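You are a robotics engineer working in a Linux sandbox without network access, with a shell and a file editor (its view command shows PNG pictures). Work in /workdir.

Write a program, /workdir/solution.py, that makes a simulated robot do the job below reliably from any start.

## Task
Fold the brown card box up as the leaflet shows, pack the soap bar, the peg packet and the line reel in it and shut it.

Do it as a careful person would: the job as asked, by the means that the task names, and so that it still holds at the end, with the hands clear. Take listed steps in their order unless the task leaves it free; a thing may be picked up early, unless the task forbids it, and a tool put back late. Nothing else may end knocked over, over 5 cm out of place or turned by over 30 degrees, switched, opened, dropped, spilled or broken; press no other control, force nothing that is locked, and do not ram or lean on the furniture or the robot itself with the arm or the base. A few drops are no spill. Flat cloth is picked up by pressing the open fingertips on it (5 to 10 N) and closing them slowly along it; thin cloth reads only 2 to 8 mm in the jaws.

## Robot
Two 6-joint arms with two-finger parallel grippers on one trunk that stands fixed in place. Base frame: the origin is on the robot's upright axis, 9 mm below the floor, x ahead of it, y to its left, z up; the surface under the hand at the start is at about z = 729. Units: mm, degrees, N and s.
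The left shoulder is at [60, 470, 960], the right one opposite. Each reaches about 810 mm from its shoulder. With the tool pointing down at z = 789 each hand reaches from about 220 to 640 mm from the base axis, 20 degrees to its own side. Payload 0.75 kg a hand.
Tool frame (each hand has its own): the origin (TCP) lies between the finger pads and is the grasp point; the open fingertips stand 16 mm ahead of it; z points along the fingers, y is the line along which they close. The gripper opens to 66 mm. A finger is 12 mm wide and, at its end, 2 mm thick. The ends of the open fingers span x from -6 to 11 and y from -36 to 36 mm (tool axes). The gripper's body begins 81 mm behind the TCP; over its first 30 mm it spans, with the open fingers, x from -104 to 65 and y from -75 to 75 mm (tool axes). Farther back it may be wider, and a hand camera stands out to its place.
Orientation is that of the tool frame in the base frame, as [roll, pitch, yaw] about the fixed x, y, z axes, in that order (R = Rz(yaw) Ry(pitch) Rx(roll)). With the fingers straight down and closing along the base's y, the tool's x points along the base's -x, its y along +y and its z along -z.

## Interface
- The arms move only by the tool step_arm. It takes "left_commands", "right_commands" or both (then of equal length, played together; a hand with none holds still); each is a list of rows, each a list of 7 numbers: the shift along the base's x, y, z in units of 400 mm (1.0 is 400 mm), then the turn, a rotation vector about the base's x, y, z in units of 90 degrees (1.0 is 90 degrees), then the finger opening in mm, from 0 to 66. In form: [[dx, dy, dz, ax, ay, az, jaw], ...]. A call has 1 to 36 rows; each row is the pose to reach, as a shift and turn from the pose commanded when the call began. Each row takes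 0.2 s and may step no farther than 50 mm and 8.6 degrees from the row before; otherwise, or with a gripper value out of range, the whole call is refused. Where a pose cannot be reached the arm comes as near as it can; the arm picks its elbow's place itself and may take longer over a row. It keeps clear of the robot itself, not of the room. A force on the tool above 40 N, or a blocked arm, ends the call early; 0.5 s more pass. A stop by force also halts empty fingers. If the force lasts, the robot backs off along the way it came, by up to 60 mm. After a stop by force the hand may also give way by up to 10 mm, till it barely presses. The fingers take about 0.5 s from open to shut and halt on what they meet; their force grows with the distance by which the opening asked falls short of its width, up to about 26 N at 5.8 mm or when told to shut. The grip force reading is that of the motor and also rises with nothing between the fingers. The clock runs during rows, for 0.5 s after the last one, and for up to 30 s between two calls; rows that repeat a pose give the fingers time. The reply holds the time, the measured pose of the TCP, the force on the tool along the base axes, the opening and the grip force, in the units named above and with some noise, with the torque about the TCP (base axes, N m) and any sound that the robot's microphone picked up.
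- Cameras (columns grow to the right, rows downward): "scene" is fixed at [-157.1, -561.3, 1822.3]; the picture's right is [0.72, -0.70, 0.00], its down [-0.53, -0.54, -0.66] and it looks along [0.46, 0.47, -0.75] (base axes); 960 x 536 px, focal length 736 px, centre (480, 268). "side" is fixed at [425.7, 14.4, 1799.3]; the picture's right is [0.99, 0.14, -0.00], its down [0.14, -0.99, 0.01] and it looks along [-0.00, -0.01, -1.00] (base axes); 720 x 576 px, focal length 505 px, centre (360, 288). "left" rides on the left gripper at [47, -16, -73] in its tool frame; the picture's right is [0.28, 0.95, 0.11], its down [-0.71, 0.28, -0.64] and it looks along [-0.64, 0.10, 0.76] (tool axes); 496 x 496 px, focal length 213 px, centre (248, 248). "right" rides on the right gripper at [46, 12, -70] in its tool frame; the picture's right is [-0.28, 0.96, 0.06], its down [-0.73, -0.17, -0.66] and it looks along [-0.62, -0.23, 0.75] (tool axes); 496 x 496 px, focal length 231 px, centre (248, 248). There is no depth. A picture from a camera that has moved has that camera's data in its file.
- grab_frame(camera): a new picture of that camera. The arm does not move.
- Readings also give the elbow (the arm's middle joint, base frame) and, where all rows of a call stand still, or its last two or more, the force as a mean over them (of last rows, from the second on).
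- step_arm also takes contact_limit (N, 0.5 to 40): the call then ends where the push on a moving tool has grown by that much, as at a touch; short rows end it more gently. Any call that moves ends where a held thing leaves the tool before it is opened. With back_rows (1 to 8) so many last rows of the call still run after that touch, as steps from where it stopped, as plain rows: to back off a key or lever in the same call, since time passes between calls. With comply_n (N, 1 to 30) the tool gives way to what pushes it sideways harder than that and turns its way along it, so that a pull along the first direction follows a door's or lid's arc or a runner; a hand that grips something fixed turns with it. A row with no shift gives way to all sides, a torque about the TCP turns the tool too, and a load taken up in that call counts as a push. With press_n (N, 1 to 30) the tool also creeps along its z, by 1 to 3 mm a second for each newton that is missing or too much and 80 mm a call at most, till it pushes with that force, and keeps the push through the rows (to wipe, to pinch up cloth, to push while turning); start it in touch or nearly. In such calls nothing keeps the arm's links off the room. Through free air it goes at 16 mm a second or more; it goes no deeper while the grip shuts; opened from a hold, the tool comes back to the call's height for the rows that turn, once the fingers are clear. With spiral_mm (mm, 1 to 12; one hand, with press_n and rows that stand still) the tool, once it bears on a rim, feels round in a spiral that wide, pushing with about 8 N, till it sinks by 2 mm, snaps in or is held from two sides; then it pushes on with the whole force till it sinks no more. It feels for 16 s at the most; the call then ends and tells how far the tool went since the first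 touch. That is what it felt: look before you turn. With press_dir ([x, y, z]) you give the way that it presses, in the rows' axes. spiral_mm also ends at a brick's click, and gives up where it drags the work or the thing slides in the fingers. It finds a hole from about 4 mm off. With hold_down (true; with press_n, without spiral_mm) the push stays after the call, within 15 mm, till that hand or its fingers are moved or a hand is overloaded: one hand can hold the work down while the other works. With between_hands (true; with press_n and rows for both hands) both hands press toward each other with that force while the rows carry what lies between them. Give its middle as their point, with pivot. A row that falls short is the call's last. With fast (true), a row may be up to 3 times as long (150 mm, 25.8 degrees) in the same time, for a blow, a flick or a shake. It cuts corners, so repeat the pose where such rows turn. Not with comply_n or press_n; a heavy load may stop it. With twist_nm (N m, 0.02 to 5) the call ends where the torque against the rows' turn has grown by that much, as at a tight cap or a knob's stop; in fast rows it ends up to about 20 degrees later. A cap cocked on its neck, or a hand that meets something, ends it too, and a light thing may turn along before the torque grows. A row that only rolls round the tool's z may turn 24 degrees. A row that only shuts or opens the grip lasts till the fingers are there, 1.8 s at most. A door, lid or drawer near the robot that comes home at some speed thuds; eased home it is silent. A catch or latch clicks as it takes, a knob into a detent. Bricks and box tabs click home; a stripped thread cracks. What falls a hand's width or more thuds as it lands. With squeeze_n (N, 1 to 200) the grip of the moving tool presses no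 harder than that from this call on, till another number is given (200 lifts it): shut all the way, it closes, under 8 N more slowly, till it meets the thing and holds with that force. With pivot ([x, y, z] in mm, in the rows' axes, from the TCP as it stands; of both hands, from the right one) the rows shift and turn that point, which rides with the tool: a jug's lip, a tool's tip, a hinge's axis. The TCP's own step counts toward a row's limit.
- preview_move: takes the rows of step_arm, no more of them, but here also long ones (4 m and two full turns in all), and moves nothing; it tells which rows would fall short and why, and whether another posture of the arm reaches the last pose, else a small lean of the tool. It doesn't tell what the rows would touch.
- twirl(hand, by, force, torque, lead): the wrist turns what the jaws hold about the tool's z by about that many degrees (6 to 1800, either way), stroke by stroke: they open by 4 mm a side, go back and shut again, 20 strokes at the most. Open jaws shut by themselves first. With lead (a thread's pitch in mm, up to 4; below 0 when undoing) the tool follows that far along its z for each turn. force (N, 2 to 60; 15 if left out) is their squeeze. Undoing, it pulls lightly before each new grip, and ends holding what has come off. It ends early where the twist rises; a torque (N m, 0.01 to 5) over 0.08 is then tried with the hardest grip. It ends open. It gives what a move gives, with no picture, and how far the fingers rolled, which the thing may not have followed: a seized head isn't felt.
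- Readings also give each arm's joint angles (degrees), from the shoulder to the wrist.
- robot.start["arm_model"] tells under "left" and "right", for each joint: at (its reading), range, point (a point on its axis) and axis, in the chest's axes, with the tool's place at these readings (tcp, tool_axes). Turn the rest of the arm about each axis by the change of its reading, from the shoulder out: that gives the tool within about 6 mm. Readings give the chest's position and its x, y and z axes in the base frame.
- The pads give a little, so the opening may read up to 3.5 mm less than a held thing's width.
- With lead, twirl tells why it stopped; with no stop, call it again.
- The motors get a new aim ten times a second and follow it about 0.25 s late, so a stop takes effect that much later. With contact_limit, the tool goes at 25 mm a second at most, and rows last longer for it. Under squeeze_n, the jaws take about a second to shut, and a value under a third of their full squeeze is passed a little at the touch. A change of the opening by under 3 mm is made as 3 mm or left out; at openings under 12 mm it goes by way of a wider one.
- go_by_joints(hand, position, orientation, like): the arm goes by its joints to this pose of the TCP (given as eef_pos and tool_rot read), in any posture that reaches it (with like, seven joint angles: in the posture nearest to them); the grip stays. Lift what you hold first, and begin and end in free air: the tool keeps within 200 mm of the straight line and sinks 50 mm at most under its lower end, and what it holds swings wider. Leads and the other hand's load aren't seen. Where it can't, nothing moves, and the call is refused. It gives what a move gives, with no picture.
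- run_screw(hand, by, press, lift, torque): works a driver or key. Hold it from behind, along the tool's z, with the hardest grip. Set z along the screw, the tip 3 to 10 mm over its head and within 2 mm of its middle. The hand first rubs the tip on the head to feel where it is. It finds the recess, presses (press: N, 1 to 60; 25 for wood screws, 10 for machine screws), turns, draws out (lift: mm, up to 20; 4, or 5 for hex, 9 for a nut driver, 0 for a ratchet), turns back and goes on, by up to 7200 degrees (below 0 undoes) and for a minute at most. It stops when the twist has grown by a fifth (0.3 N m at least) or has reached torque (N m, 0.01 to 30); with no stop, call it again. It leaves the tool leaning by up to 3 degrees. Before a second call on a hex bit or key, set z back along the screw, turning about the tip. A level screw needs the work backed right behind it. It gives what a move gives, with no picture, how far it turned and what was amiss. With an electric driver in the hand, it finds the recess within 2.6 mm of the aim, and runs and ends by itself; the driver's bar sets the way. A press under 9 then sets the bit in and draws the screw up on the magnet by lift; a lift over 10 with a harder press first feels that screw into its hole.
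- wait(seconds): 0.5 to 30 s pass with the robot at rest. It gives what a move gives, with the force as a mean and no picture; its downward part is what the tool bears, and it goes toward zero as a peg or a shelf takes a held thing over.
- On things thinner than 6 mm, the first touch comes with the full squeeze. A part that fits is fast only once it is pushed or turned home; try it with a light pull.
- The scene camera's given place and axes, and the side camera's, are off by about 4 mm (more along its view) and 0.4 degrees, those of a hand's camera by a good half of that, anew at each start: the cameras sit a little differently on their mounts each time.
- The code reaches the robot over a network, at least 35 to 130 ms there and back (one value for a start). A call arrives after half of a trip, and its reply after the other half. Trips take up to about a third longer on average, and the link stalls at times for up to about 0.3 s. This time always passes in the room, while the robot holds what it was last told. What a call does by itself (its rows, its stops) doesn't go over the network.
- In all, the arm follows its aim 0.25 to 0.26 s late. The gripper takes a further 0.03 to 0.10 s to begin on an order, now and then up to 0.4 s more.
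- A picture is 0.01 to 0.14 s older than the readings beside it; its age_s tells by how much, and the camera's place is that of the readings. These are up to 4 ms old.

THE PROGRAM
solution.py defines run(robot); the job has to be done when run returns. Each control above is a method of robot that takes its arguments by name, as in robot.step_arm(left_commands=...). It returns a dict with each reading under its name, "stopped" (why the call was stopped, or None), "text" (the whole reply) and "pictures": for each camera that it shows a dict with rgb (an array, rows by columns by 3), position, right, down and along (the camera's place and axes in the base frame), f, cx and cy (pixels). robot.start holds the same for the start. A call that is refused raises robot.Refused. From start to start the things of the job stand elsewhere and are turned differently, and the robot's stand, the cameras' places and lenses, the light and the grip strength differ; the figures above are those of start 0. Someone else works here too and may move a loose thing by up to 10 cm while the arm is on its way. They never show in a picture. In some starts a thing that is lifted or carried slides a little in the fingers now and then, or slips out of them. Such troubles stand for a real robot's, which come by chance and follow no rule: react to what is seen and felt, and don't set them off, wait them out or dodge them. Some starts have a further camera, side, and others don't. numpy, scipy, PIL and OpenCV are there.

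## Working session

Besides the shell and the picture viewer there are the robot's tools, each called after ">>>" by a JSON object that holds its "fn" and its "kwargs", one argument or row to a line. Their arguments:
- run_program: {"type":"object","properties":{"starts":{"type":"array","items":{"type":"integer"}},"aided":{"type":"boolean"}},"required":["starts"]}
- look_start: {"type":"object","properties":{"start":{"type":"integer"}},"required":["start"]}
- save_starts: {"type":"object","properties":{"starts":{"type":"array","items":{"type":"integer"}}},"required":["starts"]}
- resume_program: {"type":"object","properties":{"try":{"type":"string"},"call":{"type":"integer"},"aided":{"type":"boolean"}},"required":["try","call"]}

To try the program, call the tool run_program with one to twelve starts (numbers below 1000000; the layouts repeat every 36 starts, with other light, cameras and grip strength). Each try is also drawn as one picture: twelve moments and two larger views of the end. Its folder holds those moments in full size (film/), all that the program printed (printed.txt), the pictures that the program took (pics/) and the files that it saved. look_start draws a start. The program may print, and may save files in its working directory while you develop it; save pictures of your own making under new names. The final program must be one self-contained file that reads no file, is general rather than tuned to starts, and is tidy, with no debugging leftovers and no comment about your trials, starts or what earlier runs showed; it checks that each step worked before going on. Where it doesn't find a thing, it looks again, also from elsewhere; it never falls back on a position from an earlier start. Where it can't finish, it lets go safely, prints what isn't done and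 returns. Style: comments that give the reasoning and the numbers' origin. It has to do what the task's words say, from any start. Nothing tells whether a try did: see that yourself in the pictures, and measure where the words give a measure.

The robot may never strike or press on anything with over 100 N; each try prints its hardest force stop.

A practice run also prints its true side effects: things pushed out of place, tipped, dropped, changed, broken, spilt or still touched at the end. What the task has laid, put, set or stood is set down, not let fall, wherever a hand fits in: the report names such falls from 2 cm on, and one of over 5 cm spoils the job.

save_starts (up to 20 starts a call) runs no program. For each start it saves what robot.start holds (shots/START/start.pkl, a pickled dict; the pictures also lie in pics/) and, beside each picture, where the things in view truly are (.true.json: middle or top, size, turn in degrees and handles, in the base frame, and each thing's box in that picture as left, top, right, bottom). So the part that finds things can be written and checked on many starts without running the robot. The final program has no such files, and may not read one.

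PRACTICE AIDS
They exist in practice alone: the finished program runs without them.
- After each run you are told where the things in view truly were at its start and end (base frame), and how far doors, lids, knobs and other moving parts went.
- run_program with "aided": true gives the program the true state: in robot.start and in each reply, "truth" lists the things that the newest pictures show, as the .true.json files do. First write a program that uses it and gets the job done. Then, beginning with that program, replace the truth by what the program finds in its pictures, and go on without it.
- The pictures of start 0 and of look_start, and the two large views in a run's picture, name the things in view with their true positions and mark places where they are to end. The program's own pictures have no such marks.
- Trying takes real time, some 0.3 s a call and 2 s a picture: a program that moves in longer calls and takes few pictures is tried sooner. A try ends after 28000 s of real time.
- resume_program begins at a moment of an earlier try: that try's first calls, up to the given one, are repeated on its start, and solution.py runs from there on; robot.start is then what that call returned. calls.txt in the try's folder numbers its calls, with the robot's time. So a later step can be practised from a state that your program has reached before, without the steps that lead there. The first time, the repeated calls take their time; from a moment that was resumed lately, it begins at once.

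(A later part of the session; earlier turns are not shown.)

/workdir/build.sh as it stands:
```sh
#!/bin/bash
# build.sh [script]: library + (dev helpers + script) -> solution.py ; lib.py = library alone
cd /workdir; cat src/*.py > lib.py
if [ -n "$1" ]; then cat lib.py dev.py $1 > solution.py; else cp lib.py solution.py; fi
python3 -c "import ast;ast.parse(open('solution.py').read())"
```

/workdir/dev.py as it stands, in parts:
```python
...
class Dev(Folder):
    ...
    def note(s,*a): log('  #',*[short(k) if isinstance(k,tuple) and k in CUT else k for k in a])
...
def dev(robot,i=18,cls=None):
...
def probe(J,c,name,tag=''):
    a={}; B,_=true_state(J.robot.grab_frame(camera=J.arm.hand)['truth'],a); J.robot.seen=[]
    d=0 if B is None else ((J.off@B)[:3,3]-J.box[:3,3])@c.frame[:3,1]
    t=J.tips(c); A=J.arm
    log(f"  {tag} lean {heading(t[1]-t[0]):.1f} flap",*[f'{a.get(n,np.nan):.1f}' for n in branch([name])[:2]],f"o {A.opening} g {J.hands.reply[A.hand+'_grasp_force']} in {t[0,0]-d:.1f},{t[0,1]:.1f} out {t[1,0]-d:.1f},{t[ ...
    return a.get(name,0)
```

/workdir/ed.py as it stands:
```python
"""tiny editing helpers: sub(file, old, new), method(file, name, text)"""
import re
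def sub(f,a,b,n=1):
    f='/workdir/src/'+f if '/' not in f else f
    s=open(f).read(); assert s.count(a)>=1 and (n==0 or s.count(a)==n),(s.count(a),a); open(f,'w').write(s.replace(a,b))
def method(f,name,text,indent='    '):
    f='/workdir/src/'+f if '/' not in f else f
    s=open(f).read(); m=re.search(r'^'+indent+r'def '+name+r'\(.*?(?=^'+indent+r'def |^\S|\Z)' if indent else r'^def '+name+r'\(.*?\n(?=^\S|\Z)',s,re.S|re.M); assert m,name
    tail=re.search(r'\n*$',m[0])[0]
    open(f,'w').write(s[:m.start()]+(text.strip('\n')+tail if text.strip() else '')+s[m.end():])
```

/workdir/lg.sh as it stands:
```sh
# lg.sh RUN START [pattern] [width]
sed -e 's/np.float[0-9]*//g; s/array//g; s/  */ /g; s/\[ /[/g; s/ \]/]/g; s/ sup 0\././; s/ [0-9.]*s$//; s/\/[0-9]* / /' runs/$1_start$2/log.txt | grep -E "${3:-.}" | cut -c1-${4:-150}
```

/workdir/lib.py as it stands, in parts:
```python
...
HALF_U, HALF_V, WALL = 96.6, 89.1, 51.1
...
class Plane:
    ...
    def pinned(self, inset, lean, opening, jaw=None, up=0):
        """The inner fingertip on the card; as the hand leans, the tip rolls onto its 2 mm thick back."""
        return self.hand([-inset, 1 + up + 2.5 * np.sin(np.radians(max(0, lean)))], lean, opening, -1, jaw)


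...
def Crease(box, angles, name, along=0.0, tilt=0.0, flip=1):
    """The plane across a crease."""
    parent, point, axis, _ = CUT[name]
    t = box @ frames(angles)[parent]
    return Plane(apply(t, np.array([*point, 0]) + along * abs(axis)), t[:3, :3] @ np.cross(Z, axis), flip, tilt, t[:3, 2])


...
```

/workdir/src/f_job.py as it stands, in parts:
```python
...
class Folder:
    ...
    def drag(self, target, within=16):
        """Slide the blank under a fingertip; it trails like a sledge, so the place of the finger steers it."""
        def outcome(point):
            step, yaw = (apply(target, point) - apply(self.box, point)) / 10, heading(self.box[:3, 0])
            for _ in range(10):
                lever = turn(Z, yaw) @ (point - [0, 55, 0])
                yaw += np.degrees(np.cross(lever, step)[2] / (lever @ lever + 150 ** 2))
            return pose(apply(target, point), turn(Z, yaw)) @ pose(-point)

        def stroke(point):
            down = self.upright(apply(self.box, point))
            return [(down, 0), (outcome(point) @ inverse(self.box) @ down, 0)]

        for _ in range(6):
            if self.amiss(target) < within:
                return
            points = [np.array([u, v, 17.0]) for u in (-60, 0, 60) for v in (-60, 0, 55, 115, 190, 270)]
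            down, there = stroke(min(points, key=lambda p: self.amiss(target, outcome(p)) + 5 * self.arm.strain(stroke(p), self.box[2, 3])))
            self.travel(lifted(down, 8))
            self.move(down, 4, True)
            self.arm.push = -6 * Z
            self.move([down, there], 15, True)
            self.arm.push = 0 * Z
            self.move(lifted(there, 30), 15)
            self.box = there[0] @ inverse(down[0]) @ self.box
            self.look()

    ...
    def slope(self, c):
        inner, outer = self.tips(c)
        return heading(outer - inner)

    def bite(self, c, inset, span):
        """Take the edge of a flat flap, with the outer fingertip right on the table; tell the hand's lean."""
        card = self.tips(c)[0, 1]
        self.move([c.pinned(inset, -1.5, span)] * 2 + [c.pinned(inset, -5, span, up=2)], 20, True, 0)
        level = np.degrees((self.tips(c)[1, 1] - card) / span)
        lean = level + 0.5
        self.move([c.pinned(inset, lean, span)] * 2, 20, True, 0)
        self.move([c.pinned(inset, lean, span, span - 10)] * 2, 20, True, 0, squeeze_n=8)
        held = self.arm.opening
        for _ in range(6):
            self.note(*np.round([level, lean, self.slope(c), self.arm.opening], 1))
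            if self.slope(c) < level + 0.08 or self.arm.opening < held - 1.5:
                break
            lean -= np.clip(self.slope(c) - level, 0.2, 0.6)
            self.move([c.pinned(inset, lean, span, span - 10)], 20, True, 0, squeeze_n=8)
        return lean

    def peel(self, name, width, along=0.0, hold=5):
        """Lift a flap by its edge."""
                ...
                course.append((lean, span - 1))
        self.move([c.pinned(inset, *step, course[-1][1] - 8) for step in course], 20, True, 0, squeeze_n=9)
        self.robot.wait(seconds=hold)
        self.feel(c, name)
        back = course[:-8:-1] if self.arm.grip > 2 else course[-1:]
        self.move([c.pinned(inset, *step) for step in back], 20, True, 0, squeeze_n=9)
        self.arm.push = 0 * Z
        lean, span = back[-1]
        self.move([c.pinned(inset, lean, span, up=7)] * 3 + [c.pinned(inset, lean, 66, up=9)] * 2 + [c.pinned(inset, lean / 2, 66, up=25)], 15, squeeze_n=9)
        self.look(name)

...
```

```bash
cd /workdir && cat > /tmp/e.py <<'E'
from ed import *
sub('f_job.py','''        self.move([c.pinned(inset, lean, span, up=7)] * 3 + [c.pinned(inset, lean, 66, up=9)] * 2 + [c.pinned(inset, lean / 2, 66, up=25)], 15, squeeze_n=9)
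''','''        aside = -6 if name == "front" else 4
        self.move([c.pinned(inset, lean, span, up=6)] * 3 + [c.pinned(inset, lean, 66, up=6)] * 2 + [c.pinned(4, lean, 66, up=5), c.pinned(4, 0, 66, up=5), c.pinned(aside, 0, 66, up=25)], 15, squeeze_n=9)
''')
sub('f_job.py','if self.slope(c) < level + 0.08 or','if self.slope(c) < level - 0.3 or')
sub('f_job.py','''        for _ in range(6):
            self.note(*np.round([level''','''        for _ in range(8):
            self.note(*np.round([level''')
E
PYTHONPATH=. python3 /tmp/e.py; cat > x/k2.py <<'E'
def main(robot):
    J=dev(robot); name=('side',1); mv=J.move
    def move(goals,*a,**k):
        if k.get('squeeze_n')==9 and len(goals)>15:
            c=Crease(J.box,J.angles,name,0,0,1)
            for i in range(0,len(goals),3): mv(goals[i:i+3],*a,**k); probe(J,c,name)
        else: mv(goals,*a,**k)
    J.move=move
    J.peel(name,WALL)
E
./build.sh x/k2.py
```

```text
(no output)
```

>>> {"fn": "resume_program", "kwargs": {
  "try": "103_start35",
  "call": 160,
  "aided": true
}}

```text
start 35: the program ran to its end; ended at 340 s after 42 calls; force stops 0; side effects: none; picture: runs/113_start35/film.png
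truly, at the start (base frame, mm): brown card box middle [302.0, 177.0, 718.0], turned 10.0 degrees; soap bar middle [292.0, -200.0, 731.0], turned 34.0 degrees; brown card box inside top [302.0, 179.0, 720.0], turned 10.0 degrees; peg packet middle [377.0, -201.0, 732.0], turned 88.0 degrees; line reel middle [454.0, -196.0, 732.0], turned 116.0 degrees; small white tray middle [380.0, -201.0, 723.0], turned -87.0 degrees; brown card box front wall middle [322.0, 64.0, 718.0], turned to -0.0 degrees (shut 90.0, open 0.0); brown card box wall top middle [327.0, 36.0, 718.0], turned to -0.0 degrees (shut 90.0, open 0.0); brown card box right side middle [423.0, 199.0, 718.0], turned to 0.0 degrees (shut 90.0, open 0.0); brown card box right front ear middle [442.0, 85.0, 718.0], turned to -0.0 degrees (shut 90.0, open 0.0); brown card box inner wall middle [332.0, 8.0, 718.0], turned to -0.0 degrees (shut 90.0, open 0.0); brown card box left side middle [182.0, 156.0, 718.0], turned to 0.0 degrees (shut 90.0, open 0.0); brown card box left front ear middle [202.0, 43.0, 718.0], turned to -0.0 degrees (shut 90.0, open 0.0); brown card box back wall middle [282.0, 290.0, 718.0], turned to -0.0 degrees (shut 90.0, open 0.0); brown card box right back ear middle [403.0, 311.0, 718.0], turned to 0.0 degrees (shut 90.0, open 0.0); brown card box left back ear middle [162.0, 269.0, 718.0], turned to 0.0 degrees (shut 90.0, open 0.0)
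truly, at the end (base frame, mm): brown card box middle [400.0, 217.0, 719.0], turned 12.0 degrees; soap bar middle [292.0, -200.0, 731.0], turned 34.0 degrees; brown card box inside top [399.0, 218.0, 720.0], turned 12.0 degrees; peg packet middle [377.0, -201.0, 732.0], turned 88.0 degrees; line reel middle [454.0, -196.0, 732.0], turned 116.0 degrees; brown card box right side middle [519.0, 241.0, 721.0], turned to 5.3 degrees (shut 90.0, open 0.0); brown card box right back ear middle [496.0, 353.0, 721.0], turned to 0.8 degrees (shut 90.0, open 0.0); brown card box right front ear middle [542.0, 129.0, 721.0], turned to 0.0 degrees (shut 90.0, open 0.0); card box leaflet middle [724.0, 232.0, 850.0], turned -83.0 degrees; brown card box back wall middle [377.0, 329.0, 719.0], turned to 0.0 degrees (shut 90.0, open 0.0); brown card box front wall middle [423.0, 104.0, 719.0], turned to 0.1 degrees (shut 90.0, open 0.0); brown card box wall top middle [429.0, 76.0, 719.0], turned to 0.1 degrees (shut 90.0, open 0.0); brown card box left side middle [304.0, 197.0, 744.0], turned to 87.0 degrees (shut 90.0, open 0.0); brown card box inner wall middle [434.0, 48.0, 719.0], turned to 0.2 degrees (shut 90.0, open 0.0); brown card box right lid wing middle [464.0, 462.0, 719.0], turned to 0.7 degrees (shut 90.0, open 0.0); brown card box left back ear middle [275.0, 307.0, 744.0], turned to -12.4 degrees (shut 90.0, open 0.0)
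truly, parts that move: brown card box front wall turns from 90 (shut) to 0 (open) degrees: -0 at the start, -0.3 to 0.6 on the way, 0.1 at the end; brown card box wall top turns from 90 (shut) to 0 (open) degrees: -0 at the start, -0 to 0.7 on the way, 0.1 at the end; brown card box right side turns from 90 (shut) to 0 (open) degrees: 0 at the start, 0 to 22.2 on the way, 5.3 at the end; brown card box right front ear turns from 90 (shut) to 0 (open) degrees: -0 at the start, -0.1 to 1.1 on the way, 0 at the end; brown card box inner wall turns from 90 (shut) to 0 (open) degrees: -0 at the start, -0 to 0.6 on the way, 0.2 at the end; brown card box left side turns from 90 (shut) to 0 (open) degrees: 0 at the start, 0 to 146.6 on the way, 87 at the end; brown card box left front ear turns from 90 (shut) to 0 (open) degrees: -0 at the start, -27.9 to 0.6 on the way, -12.4 at the end; brown card box back wall turns from 90 (shut) to 0 (open) degrees: -0 at the start, -1.4 to 0.5 on the way, 0 at the end
```

```bash
cd /workdir; sh lg.sh 113 35 . 170
```

```text
resumed 292.2_254.0_181.2_868.9_331.1_-478.8_961.1 [292.2 253.9 181.5 869.1 331. -478.9 961.1]
 # crease s+ 5.2 (0, 1)
 # -2.4 -1.9 -1.8 56.8
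 # -2.4 -2.5 -2.2 56.8
 # -2.4 -2.8 -2.3 56.8
 # -2.4 -3.0 -2.7 56.8
 # -2.4 -3.2 -2.7 56.6
 # -2.4 -3.4 -2.9 51.8
 in -1.6,1.0 out 50.1,-1.7 (-1.9) P [0. 0. -17.] F [5.9 -1.2 16.3] o 51.8 g 4.2 
 lean 1.6 flap 4.6 0.0 o 50.2 g 9.8 in 0.4,0.9 out 50.6,2.3 d -2.8 F 13,13
 lean 6.1 flap 9.1 0.0 o 50.2 g 8.8 in 0.1,1.3 out 50.0,6.6 d -2.8 F 12,12
 lean 10.3 flap 13.4 0.0 o 50.0 g 8.5 in 0.4,1.4 out 49.5,10.4 d -3.1 F 12,12
 lean 14.7 flap 17.8 0.0 o 49.8 g 7.8 in 0.4,1.4 out 48.5,14.1 d -3.2 F 12,11
 lean 19.1 flap 22.2 0.0 o 49.6 g 7.9 in 0.6,1.4 out 47.4,17.7 d -3.2 F 12,12
 lean 28.2 flap 5.3 0.0 o 42.8 g 0.1 in 1.8,1.8 out 39.5,22.0 d -4.7 F 6,12
 lean 39.7 flap 5.3 0.0 o 42.2 g 0.0 in 1.6,2.3 out 34.0,29.3 d -4.7 F 3,14
 lean 47.2 flap 5.3 0.0 o 42.0 g 0.0 in 0.8,2.5 out 29.4,33.3 d -4.7 F 6,15
 in -3.9,2.5 out 24.7,33.3 (53.5) P [0. 0. -17.] F [6.3 -0.6 15.1] o 42.0 g 0.0 s+=5 
199 t340 s+ [394.8 220.5] 12.2 s+=5 | err 1.1.68
```

```bash
cd /workdir && cat x/h12.py; ls x | tr '\n' ' '; for r in 085 094 095; do echo == $r; sed -n '/^def main/,$p' runs/${r}_start18/solution.py | head -12; sh lg.sh $r 18 '^[0-9]|#' 150 | head -24; done
```

```text
def main(robot):
    J=dev(robot); J.look('begin')
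    if J.fake:
        J.box=pose([320,150,720]); J.angles={('side',1):90,('side',-1):90,'front':90,'top':90,'inner':90,'back':30,'lid':0,'flap':63,('wing',1):95,('wing',-1):95,**{('ear',s,e):85 for s in (1,-1) for e in (1,-1)}}; J.look=lambda *a,**k:0
        J.shut(); return
    if J.angle('back')<5:
        J.fold(('wing',-1),42.9,165,92,15); J.fold(('wing',1),42.9,165,92,15); J.fold('flap',42.4,118,58); J.back_wall()
        J.shift(pose([330,10,J.box[2,3]]))
        J.travel((pose([330,330,950],DOWN),0))
        J.arm=J.hands.right
        for c,yaw,w,slot in (((319,-212),91,51,(-42,37)),((422,-238),138,39,(42,-15)),((489,-291),90,55,(-42,-37))):
            g=lambda p,yaw,jaw,up=0:(pose([p[0],p[1],p[2]+up],turn(Z,yaw)@DOWN),jaw)
            p=[*c,744]
            for _ in range(2):
                J.travel(g(p,yaw,66,50)); J.move([g(p,yaw,66,12)]); J.move([g(p,yaw,66)]); J.move([g(p,yaw,w+5)]); J.move([g(p,yaw,0)]*4,squeeze_n=12); J.move([g(p,yaw,0,80)],squeeze_n=12); J.feel()
                if J.arm.opening>20: break
            p=apply(J.box,[*slot,24])
            J.move([g(p,90,0,80)],25,squeeze_n=12); J.move([g(p,90,0)],squeeze_n=12); J.move([g(p,90,w+6)]*3+[g(p,90,w+6,80)])
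        J.travel((pose([300,-250,900],DOWN),66))
        J.arm=J.hands.left; J.look('packed')
    J.three=1
    J.shut()
cal.py e1.py e2.py e3.py e4.py e5.py e6.py f1.py g1.py g2.py g3.py g4.py g5.py g6.py h1.py h10.py h11.py h12.py h2.py h3.py h4.py h5.py h6.py h7.py h8.py h9.py id.py j1.py k1.py k2.py old_job_097.py old_tuck.py probe.py pv.py rock.py s1.py s2.py t1.py == 085
def main(robot):
    J=dev(robot); J.look('begin')
    if J.fake:
        J.box=pose([383,181,720]); J.angles={('side',1):90,('side',-1):90,'front':90,'top':90,'inner':90,'back':30,**{('ear',s,e):85 for s in (1,-1) for e in (1,-1)}}; J.look=lambda *a,**k:0
    if not J.fake and J.angle('back')<5:
        J.lay(('wing',-1),42.9,163,15,8); J.lay(('wing',1),42.9,163,15,8); J.lay('flap',42.4,176,0,8); J.back_wall()
    J.shift(pose([320,10,J.box[2,3]]))
    if J.fake: J.box=pose([320,10,720])
    J.travel((pose([330,330,950],DOWN),0))
    J.arm=J.hands.right
    for c,yaw,w,slot in (((319,-212),91,51,(-42,35)),((422,-238),138,39,(42,-25)),((489,-291),90,55,(-42,-42))):
        g=lambda p,yaw,jaw,up=0:(pose([p[0],p[1],p[2]+up],turn(Z,yaw)@DOWN),jaw)
675 begin [383.7 180.1 719.9] yaw 4.2 tilt 0 flap=94.5 s-=91.4 w-=86.2 e-+=84.7 s+=91.5 w+=86.5 e++=82.3
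 # crease w- 2.4 (-10, -1)
 # [50. 163. 30. 20.]
688 laid [397. 174.9 719.9] yaw -1.8 tilt 0 inner=84.3 flap=94.5 s-=91.4 w-=83.6 e-+=84.7 s+=91.5 w+=86.4 e++=82.3
 # crease w+ 5.2 (25, 1)
 # [50. 163. 30. 20.]
701 laid [393.1 175.3 719.9] yaw -1.5 tilt 0 inner=84.3? flap=94.5 s-=91.4 w-=83.6 e-+=84.7 s+=91.5 w+=95.3 e++=82.3
 # crease flap 0.4 (0, 1)
 # [50. 176. 30. 6.]
714 laid [394.1 172.2 719.9] yaw -1.5 tilt 0 inner=84.3? flap=103.4 s-=91.3 w-=83.6 e-+=84.7 s+=91.4 w+=95.3 e++=82.2
 # (-1, 1, -35) 0 [0. 0.6 -0.8]
719 tipped [398.4 265.7 810.7] yaw -1.2 tilt 89 front=89.5 top=94.9 inner=84.3? back=87.0 lid=2.0 flap=103.3 s-=90.4 w-=83.6 e-+=89.4 s+=89.7 w+=95.3?
723 back [395.1 176.7 719.6] yaw -1.4 tilt 0 front=89.5 top=94.9 inner=84.3? back=34.6 lid=-1.0 flap=103.3? s-=90.3 w-=83.6 e-+=86.2 s+=89.7 w+=95.3 e
 # crease s- 57.3 (0, 1)
 # crease s+ 2.5 (-10, -1)
727 shifted [322.5 10.1 719.6] yaw -0.2 tilt 0 front=89.5 top=94.9 inner=84.3 back=34.5 lid=-1.1 flap=103.3? s-=90.3 w-=83.6? e-+=86.2 s+=89.8 w+=95.3
752 packed [322.3 9.9 719.7] yaw -0.2 tilt 0 front=89.5 top=94.9 inner=84.3 back=34.5 lid=-1.1 flap=103.3 s-=90.3 w-=83.6 e-+=86.2? s+=89.8? w+=95.3 e
 # crease back 2.2 (0, 1)
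757 lid90 [322. 4.7 719.7] yaw -0.8 tilt 0 front=89.5 top=94.9 inner=84.3 back=80.1 lid=8.4 flap=103.3 s-=90.3? w-=83.6 e-+=89.1 s+=89.8? w+=95.3 e+-=
761 lid110 [322.1 4.4 719.6] yaw -0.8 tilt 0 front=89.5? top=94.9 inner=84.3? back=90.5 lid=16.8 flap=103.3 s-=90.3 w-=83.6 e-+=90.0 s+=89.8 w+=95.3 e
765 lid125 [322. 4.5 719.6] yaw -0.9 tilt 0 front=89.5 top=94.9 inner=84.3 back=90.5 lid=32.6 flap=103.3 s-=90.3 w-=83.6 e-+=90.0 s+=89.8 w+=95.3 e+-=
769 lid140 [322.3 -16.1 719.7] yaw -3.1 tilt 0 front=89.5 top=94.8 inner=84.3 back=90.5 lid=40.1 flap=103.3 s-=90.3 w-=83.4 e-+=90.0 s+=89.8 w+=95.3 e
773 lid155 [318.5 -58.5 719.7] yaw -8.8 tilt 0 front=89.5 top=94.8 inner=84.3 back=90.5 lid=40.1 flap=103.3 s-=90.3 w-=83.0 e-+=90.0? s+=89.8 w+=95.2 
777 lid165 [313.8 -85.8 719.6] yaw -9.2 tilt 0 front=89.5 top=94.8 inner=84.3 back=90.5 lid=39.9 flap=103.2 s-=90.3 w-=82.9 e-+=90.0? s+=89.8 w+=95.2 
== 094
def main(robot):
    J=dev(robot); J.three=1; J.look('begin')
    at=lambda c,b,phi: c.hand(polar(WALL,b)+polar(130,phi,CARD/2),0,0)
    c=J.crease('back',lambda c:[at(c,50,100),at(c,60,170)])
    J.travel(c.hand(polar(WALL,50)+polar(155,98,CARD/2),0,0))
    J.move(c.hand(polar(WALL,55)+polar(155,120,CARD/2),0,0),10,True)
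    for phi in (130,140,150,158,166,172,178):
        J.move(at(c,60,phi),8,True); J.feel(c); J.look(str(phi),keep=True)
    J.move(lifted(at(c,60,178),200)); J.look('free')
815 begin [320.8 6.7 719.6] yaw -0.6 tilt 0 front=89.5 top=94.8 inner=84.3 back=82.1 lid=60.6 flap=100.6 s-=90.4 w-=96.9 e--=89.6 e-+=89.2 s+=89.8 w+=
 # crease back 1.6 (0, 1)
821 130 [320.4 7. 719.7] yaw -0.4 tilt 0 front=89.5 top=94.8 inner=84.3 back=37.9 lid=54.6 flap=102.4 s-=90.4 w-=96.9 e--=89.6? e-+=86.5 s+=89.8 w+=95
825 140 [320.5 7.1 719.6] yaw -0.4 tilt 0 front=89.5 top=94.8 inner=84.3 back=82.1? lid=54.6 flap=102.4 s-=90.4 w-=96.9 e--=89.6? e-+=86.5 s+=89.8 w+=
829 150 [320.5 7.1 719.6] yaw -0.4 tilt 0 front=89.5 top=94.8 inner=84.3 back=82.1? lid=54.6 flap=102.4 s-=90.4 w-=96.9 e--=89.6? e-+=89.2? s+=89.8 w+
833 158 [320.5 7.1 719.6] yaw -0.4 tilt 0 front=89.5 top=94.8 inner=84.3 back=82.1? lid=54.6 flap=102.4 s-=90.4 w-=96.9 e--=89.6? e-+=89.2? s+=89.8 w+
837 166 [320.4 7.1 719.6] yaw -0.4 tilt 0 front=89.5 top=94.8 inner=84.3 back=37.9 lid=54.6 flap=100.6? s-=90.4 w-=96.9? e--=89.6? e-+=86.5 s+=89.8 w+
841 172 [320.4 7.1 719.6] yaw -0.4 tilt 0 front=89.5 top=94.8 inner=84.3 back=37.9 lid=54.6 flap=100.6? s-=90.4 w-=96.9? e--=89.6? e-+=86.5 s+=89.8 w+
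845 178 [320.4 7.1 719.6] yaw -0.4 tilt 0 front=89.5 top=94.8 inner=84.3 back=37.9 lid=54.6 flap=100.6? s-=90.4 w-=96.9? e--=89.6? e-+=86.5 s+=89.8 w+
849 free [320.6 7.2 719.6] yaw -0.5 tilt 0 front=89.5 top=94.8 inner=84.3 back=82.1? lid=54.6 flap=102.4 s-=90.4 w-=96.9 e--=89.6? e-+=89.2? s+=89.8 w
== 095
def main(robot):
    J=dev(robot); J.three=1; J.look('begin')
    at=lambda c,b,phi: c.hand(polar(WALL,b)+polar(130,phi,CARD/2),0,0)
    c=J.crease('back',lambda c:[at(c,50,100),at(c,60,170)])
    J.travel(c.hand(polar(WALL,38)+polar(150,82,CARD/2),0,0))
    J.move(c.hand(polar(WALL,55)+polar(155,120,CARD/2),0,0),10,True)
    for phi in (130,140,150,158,166,172,178):
        J.move(at(c,60,phi),8,True); J.feel(c); J.look(str(phi),keep=True)
    J.move(lifted(at(c,60,178),200)); J.look('free')
850 begin [320.5 7.1 719.6] yaw -0.4 tilt 0 front=89.5 top=94.8 inner=84.3 back=82.1? lid=54.6 flap=102.4 s-=90.4 w-=96.9 e--=89.6? e-+=89.2? s+=89.8 
 # crease back 41.5 (-10, 1)
856 130 [320.2 -15. 719.7] yaw -3.0 tilt 0 front=89.5? top=94.8 inner=84.3 back=59.5 lid=61.7 flap=102.4 s-=90.4 w-=96.9 e--=89.6? e-+=89.1 s+=89.8 w+
860 140 [318.7 -38.2 719.7] yaw -4.8 tilt 0 front=89.5 top=94.8 inner=84.3 back=60.0 lid=61.4 flap=102.4 s-=90.4 w-=96.9 e--=89.6? e-+=89.8 s+=89.8 w+
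864 150 [315.8 -62.2 719.7] yaw -6.7 tilt 0 front=89.5 top=94.8 inner=84.3 back=60.5 lid=61.2 flap=102.4 s-=90.4 w-=96.9 e--=89.6? e-+=90.6 s+=89.8 w+
868 158 [313.6 -77.7 719.7] yaw -8.6 tilt 0 front=89.5 top=94.8 inner=84.3 back=61.2 lid=61.0 flap=102.4 s-=90.4 w-=96.9 e--=89.6? e-+=92.3 s+=89.8 w+
872 166 [314.8 -86.2 719.7] yaw -9.9 tilt 0 front=89.5 top=94.8 inner=84.3 back=62.2 lid=60.7 flap=102.4 s-=90.4 w-=96.9 e--=89.6? e-+=94.6 s+=89.8 w+
876 172 [316.6 -91.2 719.7] yaw -10.0 tilt 0 front=89.5 top=94.8 inner=84.3 back=63.2 lid=60.4 flap=102.4 s-=90.5 w-=97.4 e--=89.6? e-+=97.6 s+=89.8 w
880 178 [318.4 -95.1 719.7] yaw -10.1 tilt 0 front=89.5 top=94.8 inner=84.3 back=64.0 lid=60.0 flap=102.4 s-=91.2 w-=99.7 e--=89.6? e-+=98.5 s+=89.8 w
884 free [319.5 -31.8 788.3] yaw -4.6 tilt 51 front=89.5? top=94.8 inner=84.3 back=35.5 lid=37.9 flap=102.4 s-=91.2 w-=96.9 e--=89.6? e-+=87.5 s+=89.8
```

```bash
cd /workdir && ls && wc -l src/*.py dev.py
```

```text
__pycache__
an1.py
an10.py
an11.py
an12.py
an13.py
an14.py
an15.py
an16.py
an17.py
an18.py
an19.py
an2.py
an3.py
an4.py
an5.py
an6.py
an7.py
an8.py
an9.py
build.sh
cal.pkl
dev.py
ed.py
fake.py
kin.py
last.py
lg.sh
lib.py
logs.sh
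mont.py
pics
pk.py
runs
shots
show.sh
solution.py
src
start0
state
state_old
util.py
v
x
   84 src/a_base.py
  243 src/b_arm.py
  248 src/c_model.py
  190 src/d_eyes.py
   58 src/e_fold.py
  525 src/f_job.py
  135 dev.py
 1483 total
```

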